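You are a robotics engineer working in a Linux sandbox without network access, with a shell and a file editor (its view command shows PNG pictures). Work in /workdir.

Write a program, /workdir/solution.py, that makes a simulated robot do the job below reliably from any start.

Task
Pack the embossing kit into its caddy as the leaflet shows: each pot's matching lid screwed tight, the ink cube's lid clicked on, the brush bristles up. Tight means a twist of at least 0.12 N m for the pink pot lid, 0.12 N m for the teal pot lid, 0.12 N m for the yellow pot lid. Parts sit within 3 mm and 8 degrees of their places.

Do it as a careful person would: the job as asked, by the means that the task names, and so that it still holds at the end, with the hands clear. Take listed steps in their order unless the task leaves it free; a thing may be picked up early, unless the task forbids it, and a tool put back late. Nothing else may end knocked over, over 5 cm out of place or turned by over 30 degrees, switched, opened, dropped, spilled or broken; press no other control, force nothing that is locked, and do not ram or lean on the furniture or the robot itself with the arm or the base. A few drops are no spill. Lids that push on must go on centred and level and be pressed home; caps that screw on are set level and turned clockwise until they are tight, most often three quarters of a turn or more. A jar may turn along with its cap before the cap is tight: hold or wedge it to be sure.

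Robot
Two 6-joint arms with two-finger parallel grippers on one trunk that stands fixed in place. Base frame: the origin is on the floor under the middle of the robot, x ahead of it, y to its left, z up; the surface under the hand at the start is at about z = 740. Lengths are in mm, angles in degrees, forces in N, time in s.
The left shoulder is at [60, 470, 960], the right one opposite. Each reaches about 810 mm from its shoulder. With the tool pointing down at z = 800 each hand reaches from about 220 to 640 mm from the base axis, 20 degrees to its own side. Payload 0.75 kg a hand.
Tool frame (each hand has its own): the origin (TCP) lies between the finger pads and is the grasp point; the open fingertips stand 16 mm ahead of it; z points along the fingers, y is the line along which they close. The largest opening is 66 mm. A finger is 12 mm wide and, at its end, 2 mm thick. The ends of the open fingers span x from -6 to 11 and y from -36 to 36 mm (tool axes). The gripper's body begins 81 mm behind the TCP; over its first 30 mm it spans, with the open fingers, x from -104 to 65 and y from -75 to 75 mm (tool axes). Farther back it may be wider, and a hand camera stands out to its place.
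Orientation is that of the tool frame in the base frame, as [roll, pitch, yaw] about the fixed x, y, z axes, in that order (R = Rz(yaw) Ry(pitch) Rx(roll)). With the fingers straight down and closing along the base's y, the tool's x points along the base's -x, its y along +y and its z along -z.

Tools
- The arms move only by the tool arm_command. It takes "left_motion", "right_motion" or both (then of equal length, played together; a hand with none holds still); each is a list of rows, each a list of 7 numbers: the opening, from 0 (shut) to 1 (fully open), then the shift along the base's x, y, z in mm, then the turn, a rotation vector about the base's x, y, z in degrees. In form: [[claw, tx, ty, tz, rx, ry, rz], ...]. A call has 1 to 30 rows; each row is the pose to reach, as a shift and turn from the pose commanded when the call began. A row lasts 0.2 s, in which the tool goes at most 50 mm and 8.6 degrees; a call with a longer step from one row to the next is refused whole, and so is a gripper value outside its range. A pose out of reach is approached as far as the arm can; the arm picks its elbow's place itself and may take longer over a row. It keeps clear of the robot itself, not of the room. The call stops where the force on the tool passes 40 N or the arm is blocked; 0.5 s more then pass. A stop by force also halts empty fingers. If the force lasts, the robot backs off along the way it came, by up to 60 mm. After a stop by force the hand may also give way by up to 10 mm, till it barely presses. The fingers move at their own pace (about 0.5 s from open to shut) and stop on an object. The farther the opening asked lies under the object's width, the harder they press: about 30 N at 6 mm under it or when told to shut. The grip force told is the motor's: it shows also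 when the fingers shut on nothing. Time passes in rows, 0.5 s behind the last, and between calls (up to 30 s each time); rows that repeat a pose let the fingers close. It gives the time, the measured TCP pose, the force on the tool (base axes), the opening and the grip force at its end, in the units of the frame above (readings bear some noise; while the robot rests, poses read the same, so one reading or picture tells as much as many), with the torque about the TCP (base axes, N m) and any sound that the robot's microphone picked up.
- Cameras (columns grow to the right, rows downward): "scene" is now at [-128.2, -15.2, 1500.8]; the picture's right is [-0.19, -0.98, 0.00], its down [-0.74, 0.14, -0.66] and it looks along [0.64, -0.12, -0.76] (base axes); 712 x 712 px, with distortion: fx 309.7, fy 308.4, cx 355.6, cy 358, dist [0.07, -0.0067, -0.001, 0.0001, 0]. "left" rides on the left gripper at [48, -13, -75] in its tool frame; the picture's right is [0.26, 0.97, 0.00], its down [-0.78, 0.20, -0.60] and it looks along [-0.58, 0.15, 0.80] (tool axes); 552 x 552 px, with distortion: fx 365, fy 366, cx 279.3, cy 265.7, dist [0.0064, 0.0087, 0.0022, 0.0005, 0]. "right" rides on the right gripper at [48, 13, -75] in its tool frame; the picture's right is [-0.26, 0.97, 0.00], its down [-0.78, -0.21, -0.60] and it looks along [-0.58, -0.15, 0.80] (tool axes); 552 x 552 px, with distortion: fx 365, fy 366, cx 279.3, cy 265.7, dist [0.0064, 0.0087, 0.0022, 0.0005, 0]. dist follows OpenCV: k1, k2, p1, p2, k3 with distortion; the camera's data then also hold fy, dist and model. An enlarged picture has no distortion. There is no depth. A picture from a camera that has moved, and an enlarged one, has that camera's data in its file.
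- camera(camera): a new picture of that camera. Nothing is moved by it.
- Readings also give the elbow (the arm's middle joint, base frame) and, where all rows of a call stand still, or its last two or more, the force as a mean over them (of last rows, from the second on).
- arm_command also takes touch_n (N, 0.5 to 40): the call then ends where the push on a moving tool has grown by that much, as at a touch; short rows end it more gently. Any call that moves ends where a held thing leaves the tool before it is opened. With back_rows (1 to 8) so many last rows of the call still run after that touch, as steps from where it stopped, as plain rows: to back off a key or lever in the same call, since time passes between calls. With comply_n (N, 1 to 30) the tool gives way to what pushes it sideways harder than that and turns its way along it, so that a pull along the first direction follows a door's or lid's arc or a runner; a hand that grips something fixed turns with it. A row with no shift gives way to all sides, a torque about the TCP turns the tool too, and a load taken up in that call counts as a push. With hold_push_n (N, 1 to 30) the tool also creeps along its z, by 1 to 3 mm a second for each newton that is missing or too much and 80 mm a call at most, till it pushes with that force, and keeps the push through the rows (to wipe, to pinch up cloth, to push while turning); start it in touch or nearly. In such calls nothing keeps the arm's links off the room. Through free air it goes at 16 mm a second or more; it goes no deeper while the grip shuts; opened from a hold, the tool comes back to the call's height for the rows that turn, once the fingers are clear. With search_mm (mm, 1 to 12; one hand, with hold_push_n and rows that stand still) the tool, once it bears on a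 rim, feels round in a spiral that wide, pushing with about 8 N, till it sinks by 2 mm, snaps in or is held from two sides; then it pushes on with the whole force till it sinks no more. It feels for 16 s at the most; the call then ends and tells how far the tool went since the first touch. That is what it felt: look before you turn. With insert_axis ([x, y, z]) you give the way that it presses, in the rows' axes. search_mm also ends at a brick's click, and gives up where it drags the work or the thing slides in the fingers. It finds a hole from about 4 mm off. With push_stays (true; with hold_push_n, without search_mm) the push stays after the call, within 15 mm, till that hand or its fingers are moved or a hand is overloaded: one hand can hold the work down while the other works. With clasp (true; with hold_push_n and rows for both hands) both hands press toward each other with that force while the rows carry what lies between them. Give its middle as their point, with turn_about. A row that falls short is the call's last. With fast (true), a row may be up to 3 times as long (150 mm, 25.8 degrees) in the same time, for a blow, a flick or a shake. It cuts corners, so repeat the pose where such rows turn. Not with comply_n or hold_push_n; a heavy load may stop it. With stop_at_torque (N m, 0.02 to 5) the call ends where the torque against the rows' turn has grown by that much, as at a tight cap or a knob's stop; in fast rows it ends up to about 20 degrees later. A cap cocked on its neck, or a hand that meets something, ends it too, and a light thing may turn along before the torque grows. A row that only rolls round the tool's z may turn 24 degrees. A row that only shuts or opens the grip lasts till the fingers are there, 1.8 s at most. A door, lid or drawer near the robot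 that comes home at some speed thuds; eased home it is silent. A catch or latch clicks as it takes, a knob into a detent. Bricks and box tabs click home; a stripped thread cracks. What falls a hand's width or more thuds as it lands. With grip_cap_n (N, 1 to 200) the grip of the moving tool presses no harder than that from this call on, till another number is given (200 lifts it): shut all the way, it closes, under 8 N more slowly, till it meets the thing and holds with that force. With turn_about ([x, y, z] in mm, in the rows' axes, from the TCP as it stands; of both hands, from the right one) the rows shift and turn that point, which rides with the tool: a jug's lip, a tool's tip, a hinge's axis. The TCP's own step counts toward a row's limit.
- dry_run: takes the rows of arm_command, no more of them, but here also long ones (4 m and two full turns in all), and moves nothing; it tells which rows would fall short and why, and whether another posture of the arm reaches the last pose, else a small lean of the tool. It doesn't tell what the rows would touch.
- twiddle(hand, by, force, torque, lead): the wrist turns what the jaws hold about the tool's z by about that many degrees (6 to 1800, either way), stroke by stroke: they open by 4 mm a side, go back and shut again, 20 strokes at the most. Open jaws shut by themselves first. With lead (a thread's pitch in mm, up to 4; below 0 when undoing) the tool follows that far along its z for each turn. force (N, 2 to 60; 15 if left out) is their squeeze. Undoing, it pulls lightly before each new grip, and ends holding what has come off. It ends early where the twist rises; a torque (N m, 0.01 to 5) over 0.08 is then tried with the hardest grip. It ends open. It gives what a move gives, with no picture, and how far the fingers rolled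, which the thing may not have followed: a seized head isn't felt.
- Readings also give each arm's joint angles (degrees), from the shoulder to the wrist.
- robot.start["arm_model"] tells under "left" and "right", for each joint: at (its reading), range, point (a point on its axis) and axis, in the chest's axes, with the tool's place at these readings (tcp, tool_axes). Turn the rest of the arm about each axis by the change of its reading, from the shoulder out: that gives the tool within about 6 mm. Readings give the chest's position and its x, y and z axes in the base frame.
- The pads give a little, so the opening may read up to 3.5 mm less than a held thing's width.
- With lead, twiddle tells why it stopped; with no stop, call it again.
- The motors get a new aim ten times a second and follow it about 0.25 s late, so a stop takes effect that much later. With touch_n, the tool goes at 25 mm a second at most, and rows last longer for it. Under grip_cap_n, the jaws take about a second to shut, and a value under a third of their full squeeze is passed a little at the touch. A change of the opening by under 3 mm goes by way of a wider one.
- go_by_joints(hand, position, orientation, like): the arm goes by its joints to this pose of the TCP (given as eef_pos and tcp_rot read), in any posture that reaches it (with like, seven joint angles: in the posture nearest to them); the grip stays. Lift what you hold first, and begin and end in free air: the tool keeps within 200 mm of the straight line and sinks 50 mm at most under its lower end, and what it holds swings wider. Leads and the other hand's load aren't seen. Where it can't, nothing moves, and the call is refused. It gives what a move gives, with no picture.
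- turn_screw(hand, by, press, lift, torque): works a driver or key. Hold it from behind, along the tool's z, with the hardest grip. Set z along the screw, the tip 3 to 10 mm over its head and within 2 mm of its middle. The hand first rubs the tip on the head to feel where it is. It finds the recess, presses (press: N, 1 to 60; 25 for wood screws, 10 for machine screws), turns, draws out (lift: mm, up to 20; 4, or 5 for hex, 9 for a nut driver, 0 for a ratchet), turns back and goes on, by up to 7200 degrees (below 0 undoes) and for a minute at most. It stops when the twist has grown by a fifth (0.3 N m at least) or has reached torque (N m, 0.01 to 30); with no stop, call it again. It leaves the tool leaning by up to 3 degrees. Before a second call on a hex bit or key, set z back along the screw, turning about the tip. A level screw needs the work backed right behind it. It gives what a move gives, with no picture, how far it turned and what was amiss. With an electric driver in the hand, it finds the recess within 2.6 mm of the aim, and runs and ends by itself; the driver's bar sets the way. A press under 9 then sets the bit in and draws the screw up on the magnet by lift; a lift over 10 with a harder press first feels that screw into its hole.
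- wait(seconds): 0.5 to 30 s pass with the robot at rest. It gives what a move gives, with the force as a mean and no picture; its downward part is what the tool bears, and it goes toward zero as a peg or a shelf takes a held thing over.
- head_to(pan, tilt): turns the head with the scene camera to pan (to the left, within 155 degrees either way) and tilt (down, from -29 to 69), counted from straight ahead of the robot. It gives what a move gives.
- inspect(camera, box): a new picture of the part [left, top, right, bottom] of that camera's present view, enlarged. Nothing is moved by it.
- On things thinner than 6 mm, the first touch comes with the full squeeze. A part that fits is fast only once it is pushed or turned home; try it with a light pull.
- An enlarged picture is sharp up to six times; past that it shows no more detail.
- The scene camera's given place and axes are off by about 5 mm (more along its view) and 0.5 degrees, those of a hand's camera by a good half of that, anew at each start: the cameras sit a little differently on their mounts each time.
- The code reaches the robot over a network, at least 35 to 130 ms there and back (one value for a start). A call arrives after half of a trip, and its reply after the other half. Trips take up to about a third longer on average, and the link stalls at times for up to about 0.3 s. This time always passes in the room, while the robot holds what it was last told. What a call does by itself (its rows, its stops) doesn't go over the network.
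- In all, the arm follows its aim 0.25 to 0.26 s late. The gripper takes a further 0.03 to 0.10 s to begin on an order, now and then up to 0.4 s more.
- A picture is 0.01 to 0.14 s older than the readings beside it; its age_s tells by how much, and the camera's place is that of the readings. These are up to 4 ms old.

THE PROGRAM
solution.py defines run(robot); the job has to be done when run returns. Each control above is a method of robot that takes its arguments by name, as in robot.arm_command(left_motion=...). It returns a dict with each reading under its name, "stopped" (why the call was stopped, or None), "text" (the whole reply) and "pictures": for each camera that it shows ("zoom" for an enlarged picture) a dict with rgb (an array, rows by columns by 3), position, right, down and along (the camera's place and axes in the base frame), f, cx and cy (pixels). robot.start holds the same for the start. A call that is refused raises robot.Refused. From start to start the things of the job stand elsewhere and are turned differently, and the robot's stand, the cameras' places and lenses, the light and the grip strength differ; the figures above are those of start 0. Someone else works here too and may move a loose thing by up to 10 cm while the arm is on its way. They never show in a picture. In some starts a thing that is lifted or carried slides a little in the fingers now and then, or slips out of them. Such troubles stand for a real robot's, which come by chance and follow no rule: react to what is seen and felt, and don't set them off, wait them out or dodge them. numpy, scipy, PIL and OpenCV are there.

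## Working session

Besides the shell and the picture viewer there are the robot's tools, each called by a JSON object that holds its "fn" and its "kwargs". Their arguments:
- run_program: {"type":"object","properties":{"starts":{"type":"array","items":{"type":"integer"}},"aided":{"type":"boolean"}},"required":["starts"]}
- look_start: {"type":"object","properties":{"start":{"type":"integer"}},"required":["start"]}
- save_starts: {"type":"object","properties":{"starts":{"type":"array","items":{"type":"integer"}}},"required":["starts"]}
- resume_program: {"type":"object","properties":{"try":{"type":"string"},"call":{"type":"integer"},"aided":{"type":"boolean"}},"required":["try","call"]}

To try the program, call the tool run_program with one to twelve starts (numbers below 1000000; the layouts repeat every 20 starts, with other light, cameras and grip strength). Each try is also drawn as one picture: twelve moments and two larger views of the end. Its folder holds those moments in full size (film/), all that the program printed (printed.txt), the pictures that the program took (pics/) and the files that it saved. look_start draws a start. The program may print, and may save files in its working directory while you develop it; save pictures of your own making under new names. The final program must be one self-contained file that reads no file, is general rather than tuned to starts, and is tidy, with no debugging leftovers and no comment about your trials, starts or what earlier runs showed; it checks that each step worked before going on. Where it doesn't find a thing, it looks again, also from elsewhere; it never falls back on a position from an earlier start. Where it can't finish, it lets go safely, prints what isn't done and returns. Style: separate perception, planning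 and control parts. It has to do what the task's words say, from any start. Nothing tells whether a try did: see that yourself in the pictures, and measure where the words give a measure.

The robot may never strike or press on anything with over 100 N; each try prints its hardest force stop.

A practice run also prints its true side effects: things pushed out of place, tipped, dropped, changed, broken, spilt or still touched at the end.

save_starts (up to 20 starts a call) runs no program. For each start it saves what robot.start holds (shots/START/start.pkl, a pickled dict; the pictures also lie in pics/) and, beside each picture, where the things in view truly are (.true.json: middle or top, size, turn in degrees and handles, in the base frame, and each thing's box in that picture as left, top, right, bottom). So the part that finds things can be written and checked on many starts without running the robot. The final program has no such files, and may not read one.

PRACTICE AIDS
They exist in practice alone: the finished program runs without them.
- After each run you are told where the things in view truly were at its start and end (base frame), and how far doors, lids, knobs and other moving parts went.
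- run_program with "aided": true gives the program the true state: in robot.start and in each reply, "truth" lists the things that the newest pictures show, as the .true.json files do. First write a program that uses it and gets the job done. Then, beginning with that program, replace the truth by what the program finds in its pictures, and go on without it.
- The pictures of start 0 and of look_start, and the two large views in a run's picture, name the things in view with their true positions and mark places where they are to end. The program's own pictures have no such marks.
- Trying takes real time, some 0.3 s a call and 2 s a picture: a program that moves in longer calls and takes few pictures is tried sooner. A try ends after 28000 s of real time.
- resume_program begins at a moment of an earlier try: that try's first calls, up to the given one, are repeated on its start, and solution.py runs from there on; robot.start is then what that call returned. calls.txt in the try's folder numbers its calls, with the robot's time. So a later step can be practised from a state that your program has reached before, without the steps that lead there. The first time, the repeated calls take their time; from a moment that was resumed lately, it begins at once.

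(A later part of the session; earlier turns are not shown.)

```bash
cd /workdir && ls && wc -l src/*.py && cat src/a_base.py src/b_kin.py src/c_shapes.py
```

```text
an1.py
cadba.py
cadfit.py
cadfits.pkl
cadfits2.pkl
cls.py
dev.py
dims.py
ed.py
finfit.py
fr.py
fr2.py
fr3.py
intr.py
intr2.py
kin.py
kinfit.py
kp.py
mont.py
old
pics
rec.py
rect.py
runs
shots
solution.py
src
start0
steps_all.pkl
t1.py
t2.py
t3.py
tl.py
truth_all.txt
v
x13.py
xarm.py
xlib.py
   70 src/a_base.py
   94 src/b_kin.py
  292 src/c_shapes.py
  263 src/d_views.py
  243 src/e_eyes.py
   94 src/f_hand.py
  192 src/g_plan.py
  130 src/h_arm.py
  289 src/i_job.py
 1667 total
"""Pack the embossing kit into its caddy."""
import copy
import itertools
from collections import Counter
from typing import NamedTuple

import numpy as np
import cv2
from scipy.optimize import least_squares
from scipy.spatial.transform import Rotation

X, Y, Z = np.eye(3)
COMPASS = np.array([[np.cos(angle), np.sin(angle)] for angle in np.arange(16) * np.pi / 8])


class Setback(Exception):
    """A step went wrong; the job goes on with a new look at the table."""


def unit(v):
    v = np.asarray(v, float)
    return v / (np.linalg.norm(v, axis=-1, keepdims=True) + 1e-12)


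def grid(*ranges):
    return np.array([*itertools.product(*ranges)], float)


def turn(vector):
    """Rotation matrix of a rotation vector in degrees."""
    return cv2.Rodrigues(np.radians(np.asarray(vector, float)))[0]


def turn_of(matrix):
    return Rotation.from_matrix(matrix[:3, :3]).as_rotvec(degrees=True)


def pose(position=(0, 0, 0), rotation=np.eye(3)):
    result = np.eye(4)
    result[:3, :3], result[:3, 3] = rotation, position
    return result


def inverse(frame):
    return pose(-frame[:3, :3].T @ frame[:3, 3], frame[:3, :3].T)


def apply(frame, points):
    return np.asarray(points, float) @ frame[:3, :3].T + frame[:3, 3]


def nudged(frame, step):
    """The frame shifted by step[:3] and turned about its own origin by step[3:], in outer axes."""
    step = np.r_[step, np.zeros(6 - len(step))]
    return pose(frame[:3, 3] + step[:3], turn(step[3:]) @ frame[:3, :3])


def step_between(start, goal):
    """The step for which nudged(start, step) is the goal."""
    return np.r_[goal[:3, 3] - start[:3, 3], turn_of(goal[:3, :3] @ start[:3, :3].T)]


def about(point, vector):
    """The motion that turns about a point."""
    return pose(point, turn(vector)) @ pose(-point)


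def lean(frame):
    """The angle between a frame's z axis and the vertical."""
    return np.degrees(np.arccos(np.clip(frame[2, 2], -1, 1)))


# ---------------------------------------------------------------- kinematics

FLANGE = np.array([[0.0, 0, 1], [0, 1, 0], [-1, 0, 0]])     # tool axes when the arm points straight ahead


class Chain:
    """An arm with a spherical wrist. Angles count the same way round for both arms."""

    def __init__(self, model, chest):
        points = np.array(model["point"]) + chest
        self.shoulder = points[1]
        upper = points[3] - points[1]
        self.upper = np.linalg.norm(upper)
        self.fore = np.linalg.norm(points[5] - points[3])
        self.hand = np.linalg.norm(np.array(model["tcp"]) + chest - points[5])
        outward = np.cross(model["axis"][1], Z)
        self.crook = np.degrees(np.arctan2(upper @ outward, upper[2])) - model["at"][1]

    def links(self, q):
        """The joints' axes, a point on each, and the tool's pose."""
        rotation, axes = np.eye(3), []
        for axis, angle in zip((Z, Y, Y, X, Y, X), q - np.array([0, 0, 90, 0, 0, 0])):
            axes.append(rotation @ axis)
            rotation = rotation @ turn(axis * angle)
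        elbow = self.shoulder + turn(axes[1] * (q[1] + self.crook)) @ Z * self.upper
        wrist = elbow + axes[3] * self.fore
        points = [self.shoulder, self.shoulder, elbow, wrist, wrist, wrist]
        return np.array(axes), np.array(points), pose(wrist + axes[5] * self.hand, rotation @ FLANGE)

    def forward(self, q):
        return self.links(q)[2]

    def solve(self, frame):
        """Joint angles for a tool pose, with the elbow up and the wrist bent down."""
        x, y, z = frame[:3, 3] - frame[:3, 2] * self.hand - self.shoulder
        span = np.clip(np.linalg.norm([x, y, z]), 50, self.upper + self.fore - 0.2)
        at_shoulder = np.arccos((self.upper ** 2 + span ** 2 - self.fore ** 2) / (2 * self.upper * span))
        at_wrist = np.arccos((self.fore ** 2 + span ** 2 - self.upper ** 2) / (2 * self.fore * span))
        rise = np.arctan2(z, np.hypot(x, y))
        waist, lift, pitch = np.degrees([np.arctan2(y, x), np.pi / 2 - rise - at_shoulder, at_wrist - rise])
        lift -= self.crook
        rest = (turn(Z * waist) @ turn(Y * pitch)).T @ frame[:3, :3] @ FLANGE.T
        wrist = [np.arctan2(rest[1, 0], -rest[2, 0]), np.arccos(np.clip(rest[0, 0], -1, 1)),
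                 np.arctan2(rest[0, 1], rest[0, 2])]
        return np.r_[waist, lift, pitch - lift + 90, np.degrees(wrist)]

    def slopes(self, q, point):
        """Shift of a point of the tool and turn of the tool per degree of each joint."""
        axes, points, tool = self.links(q)
        return np.r_[np.radians(np.cross(axes, apply(tool, point) - points)).T, axes.T]


def pose_read(reply, side):
    rotation = Rotation.from_euler("xyz", reply[f"{side}_tcp_rot"], degrees=True)
    return pose(reply[f"{side}_eef_pos"], rotation.as_matrix())


def pose_of_camera(picture):
    axes = np.array([picture["right"], picture["down"], picture["along"]]).T
    return pose(picture["position"], Rotation.from_matrix(axes).as_matrix())


class ArmModel:
    """Where tool and hand camera truly are at given joint readings."""

    ERROR_SIZES = np.array([1.2, 0.7, 0.7, 3, 3, 4] + [12, 12, 3] + [3] * 3 + [0.4] * 3)

    def __init__(self, start, side):
        self.side = side
        self.chain = Chain(start["arm_model"][side], np.array(start["chest position"]))
        self.mount = inverse(pose_read(start, side)) @ pose_of_camera(start["pictures"][side])
        self.errors = np.zeros(15)      # of the joints' zeros, the shoulder's place and the camera's mount

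    def tool(self, q):
        return nudged(self.chain.forward(q + self.errors[:6]), self.errors[6:9])

    def camera(self, q):
        return self.tool(q) @ nudged(self.mount, self.errors[9:])

    def joints(self, tool):
        return self.chain.solve(nudged(tool, -self.errors[6:9])) - self.errors[:6]

    def joints_for_shift(self, q, point, shift, joints, facing=None):
        """Joint angles that shift a point of the tool with some joints only, turning the tool least."""
        q, weights = q.copy(), np.array([10, 10, 10, 1, 1, 3])
        place = apply(self.tool(q), point) + shift
        facing = self.tool(q) if facing is None else facing
        for _ in range(3):
            miss = np.r_[place - apply(self.tool(q), point), step_between(self.tool(q), facing)[3:]]
            slopes = self.chain.slopes(q + self.errors[:6], point)[:, joints]
            q[joints] += np.linalg.lstsq(slopes * weights[:, None], miss * weights, rcond=None)[0]
        return q


# ---------------------------------------------------------------- perception: what the things look like

TABLE = 740.0
OPENING = 66.0
OTHER, PINK, TEAL, YELLOW, BLACK, WHITE, GREY, BROWN, RED, WOOD, SLATE, UNSEEN = range(12)
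POWDERS = {"pink": PINK, "teal": TEAL, "yellow": YELLOW}

# The mix of red, green and blue that rises at an edge of each colour; all zero stands for any change.
ANY_CHANGE, BRIGHTER = np.zeros(3), np.ones(3) / 3
RISING = {PINK: (0.6, -1, 0.4), TEAL: (-1, 0.5, 0.5), YELLOW: (-0.3, 1.3, -1), BLACK: -BRIGHTER,
          WHITE: (0, 0.3, 0.7), BROWN: -BRIGHTER, RED: (0.9, -1.2, 0), WOOD: (1, 0, -1), SLATE: (-1, 0, 1)}

# How a colour that is seen (column) bears out a colour that is expected (row).
BEARS_OUT = 2 * np.eye(12) - 1
BEARS_OUT[:, UNSEEN] = BEARS_OUT[OTHER] = 0
BEARS_OUT[[BLACK, SLATE], GREY] = 0
BEARS_OUT[np.ix_([PINK, TEAL, YELLOW], [WHITE, GREY, BLACK])] = 0.2, 0.2, 0
BEARS_OUT[WHITE, GREY] = 0.7
BEARS_OUT[GREY, WHITE] = 1
BEARS_OUT[GREY, [SLATE, WOOD]] = BEARS_OUT[BROWN, [BLACK, RED]] = 0
BEARS_OUT[RED, BROWN] = 0.7
BEARS_OUT[YELLOW, WOOD] = BEARS_OUT[PINK, BROWN] = 0


def edge(points, tangents, inward, rising, weight=1.0):
    """Rows of edge samples: place, direction, the way in which a colour mix rises, that mix, and a weight."""
    rows = np.empty((len(points), 13))
    rows[:, :3], rows[:, 3:6], rows[:, 6:9], rows[:, 9:12], rows[:, 12] = points, tangents, inward, rising, weight
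    return rows


def spread_over(low, high, spacing):
    count = max(1, round((high - low) / spacing))
    return low + (np.arange(count) + 0.5) / count * (high - low)


class Solid:
    """An upright cylinder (given one width) or box (given two) between two heights."""

    def __init__(self, width, low, high, colour=OTHER, at=(0, 0), top=None, weight=1.0):
        self.round = np.isscalar(width)
        self.half = np.r_[np.broadcast_to(width, 2), high - low] / 2
        self.centre = np.r_[at, (low + high) / 2]
        self.colour, self.top, self.weight = colour, top or colour, weight
        self.spacing = max(2.2, self.half[:2].max() / 18)
        self.corners = self.contour()
        following = np.roll(self.corners, -1, 0)
        self.rim, self.tangents = (self.corners + following) / 2, unit(following - self.corners)
        self.outward = np.cross(self.tangents, Z)

    def contour(self):
        if self.round:
            angle = spread_over(0, 2 * np.pi, self.spacing / self.half[0])
            return np.c_[np.cos(angle), np.sin(angle), 0 * angle] * self.half[0]
        corners = np.array([[1, 1, 0], [-1, 1, 0], [-1, -1, 0], [1, -1, 0], [1, 1, 0]]) * self.half
        return np.vstack([np.linspace(a, b, int(np.linalg.norm(b - a) / self.spacing) + 1, endpoint=False)
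                          for a, b in zip(corners, corners[1:])])

    def distance(self, points):
        local = np.abs(points - self.centre)
        if self.round:
            local = np.stack([np.hypot(local[..., 0], local[..., 1]), local[..., 2]], -1)
        beyond = local - self.half[-local.shape[-1]:]
        return np.sqrt(np.sum(np.maximum(beyond, 0) ** 2, -1)) + np.minimum(beyond.max(-1), 0)

    def blocks(self, points, eye, margin=0.0):
        """Which of the points it hides from the eye, when widened by a margin."""
        start, way = points - self.centre, eye - points + 1e-9
        half = self.half + [margin, margin, 0]
        near, far = np.sort([(-half - start) / way, (half - start) / way], 0)
        if self.round:
            a, b, c = (np.sum(u[:, :2] * v[:, :2], 1) for u, v in ((way, way), (start, way), (start, start)))
            root = np.sqrt(np.maximum(b * b - a * (c - half[0] ** 2), 0))
            near[:, :2], far[:, :2] = ((-b - root) / a)[:, None], ((-b + root) / a)[:, None]
        return far.min(1) > np.maximum(near.max(1), 1e-5)

    def side_faces(self, eye):
        return np.sum((eye - self.centre - self.rim) * self.outward, 1) > 0

    def top_edge(self, rising, weight):
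        return edge(self.centre + self.rim + Z * self.half, self.tangents, -self.outward, rising, weight)

    def edges(self, eye):
        """Samples along its outline and creases as the eye sees them."""
        faces, rows = self.side_faces(eye), []
        side = RISING.get(self.colour, ANY_CHANGE)
        for normal, colour in ((Z, self.top), (-Z, self.colour)):
            points = self.centre + self.rim + normal * self.half
            if (eye - points[0]) @ normal > 0:
                rows.append(edge(points, self.tangents, -self.outward, RISING.get(colour, ANY_CHANGE), self.weight))
                if colour == self.colour and self.half[2] > 1:
                    rows[-1][faces, 9:] = np.r_[ANY_CHANGE, 0.3 * self.weight]
            elif self.half[2] > 1:
                rows.append(edge(points, self.tangents, -normal, side, self.weight)[faces])
        if self.half[2] > 1:
            heights = spread_over(-self.half[2], self.half[2], self.spacing)[:, None] * Z
            rows += [edge(self.centre + corner + heights, Z, -unit(corner), side, self.weight)
                     for corner in self.corners[faces != np.roll(faces, 1)]]
        return np.vstack(rows + [np.empty((0, 13))])

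    def skin(self, spacing):
        """Rows of samples of its surface: place, normal and colour."""
        contour = self.corners[:, :2].astype(np.float32)
        spots = grid(*(spread_over(-half, half, spacing) for half in self.half[:2]))
        inside = [(x, y, 0) for x, y in spots if cv2.pointPolygonTest(contour, (x, y), True) > 0.6]
        rows = [np.r_[point + normal * self.half, normal, colour]
                for normal, colour in ((Z, self.top), (-Z, self.colour)) for point in inside]
        if self.half[2] > spacing / 4:
            rows += [np.r_[self.rim[i] + z * Z, self.outward[i], self.colour]
                     for i in spread_over(0, len(self.rim), spacing / self.spacing).astype(int)
                     for z in spread_over(-self.half[2], self.half[2], spacing)]
        return np.reshape(rows, (-1, 7)) + np.r_[self.centre, np.zeros(4)]

    def cage(self):
        """Points on its two rims and round its middle."""
        return np.vstack([self.centre + self.corners + share * Z * self.half for share in (-1, 0, 1)])


class Flower(Solid):
    """The eight petals printed on the ink cube's lid."""

    def contour(self):
        angle = np.arange(64) * np.pi / 32
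        radius = self.half[0] * np.tile([1, 0.96, 0.87, 0.75, 0.62, 0.75, 0.87, 0.96], 8)
        return np.c_[np.cos(angle), np.sin(angle), 0 * angle] * radius[:, None]


class Thing:
    """A thing on the table: the solids that are seen, those that are touched, and its believed pose."""

    def __init__(self, name, solids, hull=None):
        self.name, self.solids, self.hull = name, solids, hull or solids[:1]
        self.height = max(solid.centre[2] + solid.half[2] for solid in self.hull)
        for solid in {*self.solids, *self.hull}:
            solid.centre[2] -= self.height / 2
        self.colour, self.round, self.breadth = solids[0].top, self.hull[0].round, 2 * self.hull[0].half[0]
        self.cage = np.vstack([solid.cage() for solid in self.hull])
        self.radius = np.linalg.norm(self.cage, axis=1).max()
        self.skins = [solid.skin(1.5 * solids[0].spacing) for solid in solids]
        self.frame = None

    def distance(self, points):
        local = apply(inverse(self.frame), points)
        return np.min([solid.distance(local) for solid in self.hull], 0)

    def blocks(self, points, eye):
        local, eye = apply(inverse(self.frame), points + Z), apply(inverse(self.frame), eye)
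        return np.any([solid.blocks(local, eye, 1.5) for solid in self.solids], 0)

    def unhidden(self, groups, eye):
        """Of each solid's samples, those that the thing's other solids leave in view."""
        for solid, rows in zip(self.solids, groups):
            for other in self.solids:
                if other is not solid:
                    rows = rows[~other.blocks(rows[:, :3], eye)]
            yield rows

    def edges(self, eye):
        rows = np.vstack([*self.unhidden([solid.edges(eye) for solid in self.solids], eye)])
        return rows[rows[:, 12] > 0]

    def skin(self, eye):
        facing = [rows[np.sum((eye - rows[:, :3]) * rows[:, 3:6], 1) > 0] for rows in self.skins]
        return np.vstack([*self.unhidden(facing, eye)])

    def resting(self, spot, attitude):
        return pose(spot - Z * (self.cage @ attitude[2]).min(), attitude)

    def attitudes(self):
        """The ways in which it may be found turned."""
        return [turn(Z * yaw) for yaw in range(0, 180, 10)]


class Leaflet(Thing):
    LEAN = 63

    def __init__(self):
        super().__init__("leaflet", [Solid((297, 420), 0, 1.5, WHITE)])

    def attitudes(self):
        return [turn(Z * yaw) @ turn(-Y * self.LEAN) for yaw in range(-40, 41, 10)]


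class Caddy(Thing):
    FLOOR = -4.0
    WELLS = {PINK: (-70, 31), TEAL: (0, 31), YELLOW: (70, 31)}
    POCKET, BRUSH_HOLE = (-36, -33), (70, -33)

    def __init__(self):
        super().__init__("caddy", [Solid((216, 130), 0, 22, WOOD, weight=0.7),
                                   Solid((56.4, 30.4), 22, 22.5, WHITE, (24, -35.05), weight=0.7)])
        holes = [(41.5, at) for at in self.WELLS.values()]
        holes += [(np.full(2, 41.6), self.POCKET), (14.6, self.BRUSH_HOLE)]
        self.throats = [Solid(width, self.FLOOR, 9.7, at=at) for width, at in holes]
        self.mouths = [Solid(width + 0.8, 10.9, 11, at=at) for width, at in holes]
        self.spots = [Solid(31.6, self.FLOOR, self.FLOOR + 0.6, colour, at) for colour, at in self.WELLS.items()]

    def edges(self, eye):
        rows = [super().edges(eye)]
        rows += [hole.top_edge(-BRIGHTER, 0.4)[~hole.side_faces(eye)] for hole in self.throats]
        rows += [hole.top_edge(-BRIGHTER, 0.4)[hole.side_faces(eye)] for hole in self.mouths]
        for spot, mouth in zip(self.spots, self.mouths):
            ring = spot.top_edge(RISING[spot.colour], 1)
            rows.append(ring[mouth.blocks(ring[:, :3], eye, -2)])
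        return np.vstack(rows)

    def attitudes(self):
        return [turn(Z * yaw) for yaw in range(0, 360, 15)]


class Part(Thing):
    """A part of the kit. It belongs with its foot at a place of the caddy, perhaps on top of another part."""

    def __init__(self, name, solids, hull, place, entry, grip, bite=4.4, pitch=0, under=None):
        super().__init__(name, solids, hull)
        self.place, self.under = np.array(place) + Z * self.height / 2, under
        self.foot = -Z * self.height / 2
        self.entry = entry                      # how far above its place it meets the rim
        self.grip = self.foot + Z * grip        # where it is held
        self.bite = bite                        # how far the fingertips reach past that
        self.pitch = pitch                      # the slant at which it is best held
        self.width = 2 * min(self.hull, key=lambda solid: solid.distance(self.grip)).half[1]
        self.likes = [pose(rotation=turn(Z * yaw)) for yaw in range(0, 360, 15 if self.round else 90)]
        self.loose = under is not None          # still to be screwed or clicked on

    def attitudes(self):
        flat = [0] if self.round else range(0, 90, 15)
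        return ([turn(Z * yaw) @ turn(Y * tip) for yaw in flat for tip in (0, 180)]
                + [turn(Z * yaw) @ turn(Y * 90) for yaw in range(0, 360, 15)])

    def nearest_like(self, frame, other):
        """Of the poses in which it looks as it does in this one, that which is nearest to another."""
        return max((frame @ like for like in self.likes), key=lambda same: np.sum(same[:3, :3] * other[:3, :3]))


def make_pot(name, colour):
    solids = [Solid(37.3, 3.4, 36, colour, weight=0.5), Solid(32, 36, 45, colour, weight=0),
              Solid(35.5, 47.6, 47.9, GREY, weight=0.6), Solid(26.1, 47.9, 48, colour, weight=1.5)]
    return Part(f"{name} pot", solids, [Solid(40, 0, 38), Solid(36, 38, 48)],
                (*Caddy.WELLS[colour], Caddy.FLOOR), entry=15, grip=25, bite=7.4)


def make_lid(name, pot):
    return Part(f"{name} lid", [Solid(42.6, 0.7, 11.5, pot.colour)], [Solid(43, 0, 12)],
                (*Caddy.WELLS[pot.colour], Caddy.FLOOR + 39), entry=9, grip=5.5, under=pot)


def make_cube():
    solids = [Solid((39, 39), 0, 23, BLACK), Solid((36.6, 36.6), 23, 26.3, BLACK),
              Solid((32.5, 32.5), 26.3, 28.4, WHITE, weight=1.5)]
    return Part("ink cube", solids, solids, (*Caddy.POCKET, Caddy.FLOOR), entry=15, grip=17)


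def make_cube_lid(cube):
    solids = [Solid((40.6, 40.6), 0, 12, GREY, top=WHITE), Flower(27.7, 12, 12.1, BLACK)]
    return Part("ink cube lid", solids, None, (*Caddy.POCKET, Caddy.FLOOR + 22), entry=7, grip=5.5, under=cube)


def make_brush():
    solids = [Solid(13.3, 0, 59, BROWN), Solid(13.9, 59, 76, GREY, weight=0.5),
              Solid(16, 76, 94, WOOD, weight=0), Solid(10, 94, 99, WOOD, weight=0)]
    return Part("brush", solids, solids, (*Caddy.BRUSH_HOLE, Caddy.FLOOR), entry=15, grip=68, pitch=30)


FINGERTIP = 15.4


def finger_corners(gap, side, length=35.4):
    """The corners of a finger's wedge in the tool frame: four at the tip, four farther back."""
    tip = np.array([[-1.6, 0, FINGERTIP], [8.4, 0, FINGERTIP], [8.4, 1.2, FINGERTIP], [-1.6, 1.2, FINGERTIP]])
    root = np.array([[-13.8, 3.2, -20], [12, 3.2, -20], [15.7, 15.9, -20], [-13.8, 15.9, -20]])
    return (np.vstack([tip, tip + (root - tip) * length / 35.4]) + Y * gap / 2) * [1, side, 1]


def finger_edges(gap, eye):
    """Samples along the outlines of both fingers."""
    faces = [(0, 1, 2, 3), (0, 1, 5, 4), (1, 2, 6, 5), (2, 3, 7, 6), (3, 0, 4, 7)]
    rows = []
    for side in (1, -1):
        corners, seen = finger_corners(gap, side), {}
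        for face in faces:
            a, b, c, d = corners[list(face)]
            normal, middle = np.cross(c - a, d - b), (a + b + c + d) / 4
            seen[face] = (normal @ (middle - corners.mean(0))) * (normal @ (eye - middle)) > 0
        for one, other in itertools.combinations(faces, 2):
            if set(one) & set(other) and seen[one] != seen[other]:
                a, b = corners[list(set(one) & set(other))]
                shares = spread_over(0.05, 0.95, 1.5 / np.linalg.norm(b - a))[:, None]
                rows.append(edge(a + shares * (b - a), unit(b - a), unit(corners.mean(0) - (a + b) / 2), -BRIGHTER))
    return np.vstack(rows)
```

```bash
cd /workdir && cat src/d_views.py src/e_eyes.py
```

```text
# ---------------------------------------------------------------- perception: fitting things to pictures

BOARD_RGB, TABLE_RGB = np.array([136, 150, 152]), np.array([186, 163, 131])


class View:
    """A picture with its lens, its colours balanced, and the believed pose of its camera."""

    def __init__(self, picture, frame, gain=1.0):
        self.rgb = cv2.GaussianBlur((picture["rgb"] * gain).astype(np.float32), (0, 0), 0.8)
        self.focal = np.array([picture["f"], picture.get("fy", picture["f"])])
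        self.centre = np.array([picture["cx"], picture["cy"]])
        self.dist = picture.get("dist")
        self.frame, self.gain = frame, gain
        self.tones, self.colours = np.log(self.rgb + 30), self.name_colours()

    @property
    def eye(self):
        return self.frame[:3, 3]

    def name_colours(self):
        hue, vivid, bright = cv2.split(cv2.cvtColor(self.rgb, cv2.COLOR_RGB2HSV))
        rules = [(bright < 0.5, UNSEEN),
                 ((hue > 295) & (hue < 356) & (vivid > 0.22) & (bright > 50), PINK),
                 ((hue > 160) & (hue < 205) & (vivid > 0.3) & (bright > 28), TEAL),
                 ((hue > 35) & (hue < 70) & (vivid > np.interp(hue, [35, 42, 50], [0.68, 0.46, 0.3]))
                  & (bright > 50), YELLOW),
                 ((hue < 24) & (vivid > 0.33) & (bright > 115), RED),
                 (((hue > 350) | (hue < 25)) & (vivid > 0.33) & (bright > 30), BROWN),
                 ((bright < 50) | (bright < 90) & (vivid < 0.25), BLACK),
                 ((hue < 55) & (vivid > 0.22), WOOD),
                 ((hue > 120) & (hue < 240) & (vivid > 0.04) & (bright < 185), SLATE),
                 ((vivid < 0.22) & (bright > 170), WHITE),
                 (vivid < 0.22, GREY)]
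        return np.select(*zip(*rules), OTHER).astype(np.uint8)

    def pixels(self, points):
        local = apply(inverse(self.frame), points)
        xy = np.clip(local[..., :2] / np.maximum(local[..., 2:], 1.0), -9, 9)
        if self.dist is not None:
            x, y = xy[..., 0], xy[..., 1]
            k1, k2, p1, p2, k3 = self.dist
            r2 = np.minimum(x * x + y * y, 3.0)
            radial = 1 + r2 * (k1 + r2 * (k2 + r2 * k3))
            xy = np.stack([x * radial + 2 * p1 * x * y + p2 * (r2 + 2 * x * x),
                           y * radial + 2 * p2 * x * y + p1 * (r2 + 2 * y * y)], -1)
        return xy * self.focal + self.centre

    def scale(self, point):
        """Pixels per millimetre at a point."""
        return self.focal[0] / max(apply(inverse(self.frame), point)[2], 30)

    def moved(self, frame, shift, plane):
        """The frame moved in a plane (two columns) so that its picture shifts by so many pixels."""
        slopes = self.pixels(frame[:3, 3] + plane.T) - self.pixels(frame[:3, 3])
        return nudged(frame, plane @ np.linalg.lstsq(slopes.T, shift, rcond=None)[0])

    def tones_at(self, pixels):
        return cv2.remap(self.tones, pixels.astype(np.float32), None, cv2.INTER_LINEAR)

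    def rgb_at(self, points):
        """The colours of those of the points that are in view."""
        pixels = self.pixels(points)[None].astype(np.float32)
        return cv2.remap(self.rgb, pixels, None, cv2.INTER_NEAREST)[self.colours_at(pixels) != UNSEEN]

    def colours_at(self, pixels):
        return cv2.remap(self.colours, pixels.astype(np.float32), None, cv2.INTER_NEAREST, borderValue=UNSEEN)

    def placed(self, frame):
        view = copy.copy(self)
        view.frame = frame
        return view

    def without_black(self):
        view = copy.copy(self)
        view.colours = np.where(self.colours == BLACK, UNSEEN, self.colours).astype(np.uint8)
        return view

    def without(self, clouds, margin=1):
        """The same view with whatever lies within these clouds of points left out."""
        view = copy.copy(self)
        view.colours = self.colours.copy()
        for points in clouds:
            outline = cv2.convexHull(self.pixels(points).astype(np.int32))
            cv2.fillConvexPoly(view.colours, outline, UNSEEN)
            cv2.polylines(view.colours, [outline], True, UNSEEN, int(2 * margin))
        return view


def spread_of(shift, turn_angle):
    """Covariance of a pose from standard deviations along and about the three axes."""
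    return np.diag(np.r_[np.broadcast_to(shift, 3), np.broadcast_to(turn_angle, 3)].astype(float) ** 2)


def spread_along(step):
    step = np.r_[step, np.zeros(6 - len(step))]
    return np.outer(step, step)


def fuse(frame, spread, other, other_spread):
    """Two estimates of a pose made into one."""
    trust = spread @ np.linalg.inv(spread + other_spread)
    return nudged(frame, trust @ step_between(frame, other))


def edge_pixels(view, frame, edges):
    """Where the samples fall in the picture, and their inward normals there."""
    at = view.pixels(apply(frame, edges[:, :3]))
    along = view.pixels(apply(frame, edges[:, :3] + 0.2 * edges[:, 3:6])) - at
    inward = view.pixels(apply(frame, edges[:, :3] + 0.2 * edges[:, 6:9])) - at
    normal = unit(np.c_[-along[:, 1], along[:, 0]])
    return at, normal * np.sign(np.sum(normal * inward, 1))[:, None]


def edge_contrast(view, edges, at, normal, reach):
    """Relative rise of each sample's colour mix across the given pixels (samples x places x 2)."""
    inner, outer = at + reach * normal[:, None], at - reach * normal[:, None]
    change = view.tones_at(inner) - view.tones_at(outer)
    rise = np.maximum(change @ edges[:, 9:12, None].astype(np.float32), 0)[..., 0]
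    any_change = ~edges[:, 9:12].any(1)
    rise[any_change] = np.sqrt(change[any_change] ** 2 @ BRIGHTER)
    seen = (view.colours_at(inner) != UNSEEN) & (view.colours_at(outer) != UNSEEN)
    return seen * rise, seen


def shifts_within(radius, stride):
    ticks = np.arange(-int(radius / stride), int(radius / stride) + 1) * stride
    return np.stack(np.meshgrid(ticks, ticks), -1).reshape(-1, 2)


def edge_match(view, frame, edges, shifts, stride):
    """Per shift, how well the picture's edges bear out the samples (-0.25 to 0.75)."""
    at, normal = edge_pixels(view, frame, edges)
    rise, seen = edge_contrast(view, edges, at[:, None] + shifts, normal, stride * 0.9)
    return edges[:, 12] @ (rise ** 2 / (rise ** 2 + 0.2 ** 2) - 0.25 * seen) / edges[:, 12].sum()


def best_shifted(view, frames, edges, radius):
    """Of some poses, each shifted across the picture, the one whose edges match best."""
    stride = max(2.0, radius / 12)
    shifts = shifts_within(radius, stride)
    scores = np.array([edge_match(view, frame, edges, shifts, stride) for frame in frames])
    which, shift = np.unravel_index(np.argmax(scores), scores.shape)
    return view.moved(frames[which], shifts[shift], view.frame[:3, :2])


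def edge_equations(view, frame, edges, width):
    """Per sample: how a step of the pose moves it, how far the picture's edge lies from it, and how sure that is."""
    at, normal = edge_pixels(view, frame, edges)
    offsets = np.linspace(-2.5, 2.5, 21) * width
    rise, seen = edge_contrast(view, edges, at[:, None] + offsets[:, None] * normal[:, None], normal,
                               max(1.0, width / 3))
    pull = rise ** 4 * np.exp(-0.5 * (offsets / width) ** 2)
    miss = pull @ offsets / (pull.sum(1) + 1e-12)
    peak = pull.max(1) ** 0.5
    visible = seen[:, 6:15].all(1)
    sure = peak / (peak + 0.04 ** 2) * visible / (1 + (miss / (0.7 * width)) ** 4)
    points = apply(frame, edges[:, :3])
    slopes = np.sum((view.pixels(points[:, None] + 0.1 * np.eye(3)) - at[:, None]) * normal[:, None], 2) / 0.1
    return np.c_[slopes, np.radians(np.cross(points - frame[:3, 3], slopes))], miss, sure, visible


class Fit:
    """A pose fitted to a picture: its covariance and the share of the expected edges that were found."""

    def __init__(self, frame, spread=None, support=0.0):
        self.frame, self.spread, self.support = frame, spread, support
        self.likeness = self.shown = self.doubt = 0.0

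    @property
    def quality(self):
        return (self.support + self.likeness) / 2 * min(1.0, 0.5 + self.shown) - self.doubt


def fit_edges(view, outline, frame, expected, freedom, width):
    """Move an outline onto the picture's edges, searching ever more narrowly."""
    restraint = np.linalg.inv(freedom)
    for width in [*np.geomspace(max(width, 2), 2, 2 + int(np.log2(max(width, 2)))), 2]:
        edges = outline(frame)
        if len(edges) < 12:
            return Fit(frame)
        for _ in range(4):
            slopes, miss, sure, visible = edge_equations(view, frame, edges, width)
            weight = sure * edges[:, 12] / width ** 2
            information = slopes.T @ (slopes * weight[:, None]) + restraint
            push = slopes.T @ (weight * miss) + restraint @ step_between(frame, expected)
            frame = nudged(frame, np.linalg.solve(information, push))
    spread = np.linalg.inv(information) + spread_of(0.2, 0.15)
    return Fit(frame, spread, (sure > 0.5) @ edges[:, 12] / (visible @ edges[:, 12] + 2))


def colour_match(view, thing, frame, skin, shifts):
    """Per shift, how well the picture's colours bear out the thing (-1 to 1), and the share that is in view."""
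    points = apply(frame, skin[:, :3])
    weight = np.sum(unit(view.eye - points) * (skin[:, 3:6] @ frame[:3, :3].T), 1) * (skin[:, 6] != OTHER)
    weight /= weight.sum() + 1e-9
    seen = view.colours_at(view.pixels(points)[:, None] + shifts)
    outline = view.pixels(apply(frame, thing.cage))
    around = outline[np.argmax(outline @ COMPASS.T, 0)] + COMPASS * view.scale(frame[:3, 3]) * (1 + thing.radius / 10)
    around = np.vstack([around, (around + np.roll(around, 1, 0)) / 2])
    spill = np.mean(view.colours_at(around[:, None] + shifts) == thing.colour, 0)
    return weight @ BEARS_OUT[skin[:, 6:].astype(int), seen] - 0.7 * spill, weight @ (seen != UNSEEN)


def in_view(view, frame, rows, others):
    """The rows whose points are not hidden behind other things."""
    way = unit(view.eye - frame[:3, 3])
    reach = np.linalg.norm(rows[:, :3], axis=1).max(initial=0)
    for other in others:
        if np.linalg.norm(np.cross(other.frame[:3, 3] - frame[:3, 3], way)) < reach + other.radius:
            rows = rows[~other.blocks(apply(frame, rows[:, :3]), view.eye)]
    return rows


def fit_thing(view, thing, frame, others, leeway, freedom=spread_of(12, 12), variants=()):
    """Fit a thing that lies within some millimetres of a pose, or of variants of it, and judge the fit."""
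    def outline(at):
        return in_view(view, frame, thing.edges(apply(inverse(at), view.eye)), others)

    radius, edges = leeway * view.scale(frame[:3, 3]), outline(frame)
    if len(edges) < 12:
        return Fit(frame)
    start = best_shifted(view, [frame, *variants], edges, radius)
    fit = fit_edges(view, outline, start, frame, freedom, min(radius / 2, 12))
    whole = thing.skin(apply(inverse(fit.frame), view.eye))
    skin = in_view(view, frame, whole, others)
    if fit.spread is None or len(skin) < 5:
        return Fit(frame)
    match, shown = colour_match(view, thing, fit.frame, skin, np.zeros((1, 2)))
    fit.likeness, fit.shown = match[0] / max(shown[0], 0.1), shown[0] * len(skin) / len(whole)
    fit.spread += spread_along((fit.frame[:3, 3] - view.eye) * 0.4 / thing.breadth) + spread_of(0, 15 / thing.radius)
    return fit


def likely_poses(view, thing, spots, cell, count=8):
    """The poses in the cells round some spots at which the picture suits the thing best."""
    found = []
    for spot in spots:
        middle = spot + Z * thing.height / 4
        stride = 0.075 * cell * view.scale(middle)
        shifts = shifts_within(8.5 * stride, stride)
        if np.mean(view.colours_at(view.pixels(middle) + shifts[None]) == thing.colour) < 0.02:
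            continue
        for attitude in thing.attitudes():
            frame = thing.resting(spot, attitude)
            eye = apply(inverse(frame), view.eye)
            skin = thing.skin(eye)
            match = colour_match(view, thing, frame, skin[::1 + len(skin) // 200], shifts)[0]
            if match.max() < -0.5:
                break
            if match.max() > 0:
                near = shifts[match > 0]
                match = match[match > 0] + 2 * edge_match(view, frame, thing.edges(eye), near, stride)
                found.append((match.max(), frame, near[np.argmax(match)]))
    found.sort(key=lambda entry: -entry[0])
    poses = []
    for _, frame, shift in found[:60]:
        frame = view.moved(frame, shift, np.eye(3)[:, :2])
        if all(np.linalg.norm(step_between(frame, other)) > 25 for other in poses):
            poses.append(frame)
    return poses[:count]


# ---------------------------------------------------------------- perception: the table and what is on it

class World:
    """What is believed to be where."""

    def __init__(self):
        self.platform = Thing("robot's platform", [Solid((430, 1250), 0, 95)])
        self.platform.frame = pose([-35, 0, TABLE + 47.5])
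        self.board = Thing("board", [Solid((300, 720), 8.9, 9, SLATE)], [Solid((300, 720), 0, 9)])
        self.leaflet, self.caddy = Leaflet(), Caddy()
        basket = [Solid((180, 140), 50, 75, TEAL, weight=0), Solid((292, 224), 0, 50, WHITE)]
        self.basket = Thing("basket", basket, [Solid((300, 230), 0, 50), Solid(140, 50, 115)])
        self.stand = Thing("brush stand", [Solid((48, 48), 0, 22, RED), Solid(8, 22, 50, weight=0)])
        self.pots = [make_pot(name, colour) for name, colour in POWDERS.items()]
        self.lids = [make_lid(name, pot) for name, pot in zip(POWDERS, self.pots)]
        self.cube, self.brush = make_cube(), make_brush()
        self.cube_lid = make_cube_lid(self.cube)
        self.parts = [*self.pots, *self.lids, self.cube, self.cube_lid, self.brush]
        self.things = [self.platform, self.board, self.leaflet, self.basket, self.caddy, self.stand, *self.parts]

    def besides(self, *things):
        return [thing for thing in self.things if thing not in things and thing.frame is not None]

    def distance(self, points, *ignored, table=True):
        """From each point to the table or the nearest thing on it, up to a hand's width."""
        flat = np.reshape(points, (-1, 3))
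        nearest = np.minimum(flat[:, 2] - TABLE * table, 110)
        for thing in self.besides(*ignored):
            near = np.sum((flat - thing.frame[:3, 3]) ** 2, 1) < (thing.radius + nearest) ** 2
            if near.any():
                nearest[near] = np.minimum(nearest[near], thing.distance(flat[near]))
        return nearest.reshape(np.shape(points)[:-1])

    def ground(self, points, thing):
        """The height at which a thing would rest under each point."""
        height = np.full(np.shape(points)[:-1], TABLE)
        bases = [self.board, self.caddy] if thing in self.parts else [self.board] * (thing in (self.caddy, self.stand))
        for base in bases:
            over = np.all(np.abs(apply(inverse(base.frame), points))[..., :2] < base.hull[0].half[:2], -1)
            height[over] = base.frame[2, 3] + base.height / 2
        return height

    def move(self, thing, frame):
        """Give a thing a new pose; the caddy takes along what sits in it."""
        if thing is self.caddy:
            for part in [*filter(self.sits, self.parts)]:
                part.frame = frame @ inverse(thing.frame) @ part.frame
        thing.frame = frame

    def place_of(self, part):
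        return self.caddy.frame @ pose(part.place)

    def sockets(self, thing):
        """The poses in which something holds the thing upright."""
        sockets = []
        if thing in self.parts and self.caddy.frame is not None and (not thing.under or self.sits(thing.under)):
            sockets.append(self.place_of(thing))
        if thing is self.brush and self.stand.frame is not None:
            sockets.append(self.stand.frame @ pose(Z * (thing.height / 2 - 6.5)))
        return sockets

    def sits(self, part):
        """Whether a part is at its place, or a lid ready to be fastened there."""
        if part.frame is None or self.caddy.frame is None:
            return False
        off = inverse(part.nearest_like(self.place_of(part), part.frame)) @ part.frame
        angle = lean(off) if part.round else np.linalg.norm(turn_of(off))
        return np.hypot(*off[:2, 3]) < 3 and angle < 6 and abs(off[2, 3]) < (6.5 if part.loose else 2.5)

    def settle(self, thing, fit):
        """Correct a fit by the knowledge that the thing stands in a socket or rests on the ground."""
        play = spread_of([1, 1, 3], [2, 2, 50 if thing.round else 2])
        for socket in self.sockets(thing):
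            socket = thing.nearest_like(socket, fit.frame)
            miss = step_between(fit.frame, socket)
            if miss @ np.linalg.solve(fit.spread + play, miss) < 20:
                fit.frame = fuse(fit.frame, fit.spread, socket, play)
                return fit
        sizes, axes = np.linalg.eigh(fit.spread[:3, :3])
        level = levelled(fit.frame, thing.round)
        flat = np.linalg.norm(step_between(fit.frame, level)) < np.clip(180 / thing.radius, 1.5, 6)
        frame = level if flat else fit.frame
        steps = np.arange(-90, 90, 0.25)
        points = apply(frame, thing.cage[::3]) + steps[:, None, None] * axes[:, 2]
        gaps = np.min(points[..., 2] - self.ground(points, thing), 1)
        costs = np.where(gaps > 4, 16, gaps ** 2) + steps ** 2 / sizes[2]
        best = np.argmin(costs)
        if gaps[best] < 4:
            rest = nudged(frame, steps[best] * axes[:, 2] - gaps[best] * Z)
            fit.frame = fuse(fit.frame, fit.spread, rest, LYING_FLAT if flat else spread_of([50, 50, 2], 50))
        fit.doubt = costs[best] / 150
        return fit


LYING_FLAT = spread_of([50, 50, 0.5], [0.2, 0.2, 50])
UPRIGHT = spread_of([50, 50, 0.1], [0.05, 0.05, 20])
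FOUND = 0.5         # the least quality of a fit that is believed


def levelled(frame, rolls=False):
    """The frame turned to lie flat on its lowest face, or on its side if it rolls."""
    upmost = max([*frame[:3, :3].T, *-frame[:3, :3].T], key=lambda axis: axis[2])
    if rolls and abs(frame[2, 2]) < 0.7:
        upmost = unit(Z - frame[2, 2] * frame[:3, 2])
    return nudged(frame, np.r_[0, 0, 0, np.degrees(np.cross(upmost, Z))])


def search(world, view, thing, beyond=200):
    """Rough poses of a thing that may be anywhere in a view."""
    cell = min(1.5 * thing.radius, 130)
    spots = grid(np.arange(beyond, 850, cell), np.arange(-750, 550, cell), [TABLE])
    spots[:, 2] = world.ground(spots, thing)
    known = [apply(other.frame, other.cage) for other in world.besides(thing, world.board, world.caddy)]
    return likely_poses(view.without(known), thing, spots, cell)


def best_fit(world, view, thing, guesses, leeway):
    fits = [fit_thing(view, thing, guess, world.besides(thing, world.board), leeway)
            for guess in guesses if guess is not None]
    return max((world.settle(thing, fit) for fit in fits if fit.support),
               key=lambda fit: fit.quality + 0.06 * fit.frame[2, 2], default=Fit(None))


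def find(world, view, thing):
    """The pose of a thing, where it is expected or else anywhere in the view; None if it isn't seen."""
    fit = best_fit(world, view, thing, [thing.frame, *world.sockets(thing)], 6)
    if fit.quality < FOUND + 0.2:
        other = best_fit(world, view, thing, search(world, view, thing), 3 + thing.radius / 6)
        fit = other if other.quality > fit.quality + 0.05 else fit
    return fit.frame if fit.quality > FOUND else None


def square_around(view, points, margin=4):
    """The square part of a picture that holds these points."""
    pixels, size = view.pixels(points), len(view.rgb)
    low, high = np.clip([pixels.min(0) - margin, pixels.max(0) + margin], 0, size)
    side = int(np.clip((high - low).max(), size / 6, size))
    left, top = np.clip((low + high - side) / 2, 0, size - side).astype(int).tolist()
    return [left, top, left + side, top + side]


def stitched(tiles):
    """One picture from enlarged parts of the same camera's view."""
    focal = np.mean([tile["f"] for tile in tiles])
    corners = np.array([(np.array([[0], [len(tile["rgb"])]]) - [tile["cx"], tile["cy"]]) * focal / tile["f"]
                        for tile in tiles])
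    centre = -corners[:, 0].min(0)
    width, height = (corners[:, 1].max(0) + centre).astype(int).tolist()
    rgb = np.zeros((height, width, 3), np.uint8)
    for tile, corner in zip(tiles, corners[:, 0]):
        cv2.warpAffine(np.ascontiguousarray(tile["rgb"]), np.c_[np.eye(2) * focal / tile["f"], corner + centre],
                       (width, height), rgb, borderMode=cv2.BORDER_TRANSPARENT)
    return dict(rgb=rgb, f=focal, cx=centre[0], cy=centre[1])


def balance_on_table(view):
    """The gains with which a picture shows the table's wood in its usual colour."""
    seen = view.rgb_at(grid(range(300, 850, 10), range(-700, 550, 10), [TABLE]))
    warmth = seen @ RISING[WOOD]
    return TABLE_RGB / np.median(seen[warmth >= np.percentile(warmth, 70)], 0)


def balance_on_board(view, world):
    """The gains with which a picture shows the board in its usual colour."""
    board = world.board
    bare = in_view(view, board.frame, board.skin(Z * 1000), world.besides(board))
    seen = view.rgb_at(apply(board.frame, bare[:, :3]))
    return BOARD_RGB / np.median(seen, 0) if len(seen) > 15 else np.ones(3)


class HeadCamera:
    """Finds and follows all things from above, while the arms are out of the way."""

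    def __init__(self, robot, world):
        self.robot, self.world = robot, world
        picture = robot.start["pictures"]["scene"]
        self.wide = View(picture, pose_of_camera(picture))
        self.gain = balance_on_table(self.wide)

    def picture(self, *areas):
        return stitched([self.robot.inspect(camera="scene", box=square_around(self.wide, area))["pictures"]["zoom"]
                         for area in areas])

    def view(self, picture):
        platform = self.world.platform
        return View(picture, self.wide.frame, self.gain).without([apply(platform.frame, platform.cage)])

    def find_large(self, view, thing, beyond=0):
        """Find one of the large things, which the black arms may partly hide, beyond some distance ahead."""
        world, view = self.world, view.without_black()
        fits = [fit_thing(view, thing, guess, world.besides(thing, world.board), 30, UPRIGHT)
                for guess in search(world, view, thing, beyond)]
        best = max(fits, key=lambda fit: fit.support * fit.shown + 0.2 * fit.likeness, default=Fit(None))
        if best.support > 0.5:
            thing.frame = best.frame

    def look_round(self):
        """Find the large things, in a picture of the whole table."""
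        world, picture = self.world, self.picture(grid((300, 850), (-750, 550), (TABLE, 800)))
        self.find_large(self.view(picture), world.board)
        if world.board.frame is None:
            raise Setback("the board is not to be seen")
        self.gain = self.gain * balance_on_board(self.view(picture), world)
        self.find_large(self.view(picture), world.board)
        self.level(self.look_closely())
        view = self.view(picture)
        for thing in (world.leaflet, world.basket):
            self.find_large(view, thing, beyond=world.board.frame[0, 3] + 150)

    def look_closely(self):
        """A sharp view of the board and the table round it."""
        x, y = self.world.board.frame[:2, 3]
        return self.view(self.picture(*(grid((x - 170, x + 260), (y + at - 175, y + at + 175), [TABLE + 20])
                                        for at in (-350, 350, 0))))

    def level(self, view):
        """Correct the camera's pose so that it sees the board lie flat on the table."""
        board = self.world.board
        seen = fit_thing(view, board, board.frame, self.world.besides(board), 10).frame
        camera = nudged(view.frame, step_between(seen, levelled(seen)))
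        board.frame = camera @ inverse(view.frame) @ seen
        rise = Z * (TABLE + board.height / 2 - board.frame[2, 3])
        board.frame = nudged(board.frame, rise)
        self.wide.frame = nudged(camera, rise)

    def find_caddy(self, view):
        frame = find(self.world, view.without_black(), self.world.caddy)
        if frame is None:
            raise Setback("the caddy is not to be seen")
        self.world.move(self.world.caddy, frame)

    def survey(self):
        """Bring the poses of the caddy and the parts up to date."""
        world, view = self.world, self.look_closely()
        self.find_caddy(view)
        things = [world.stand, *world.parts[::-1]]
        for _ in range(2):
            for thing in things:
                if not any(part.under is thing and world.sits(part) for part in world.parts):
                    thing.frame = find(world, view, thing)
            things = [thing for thing in things if thing.frame is None]
```

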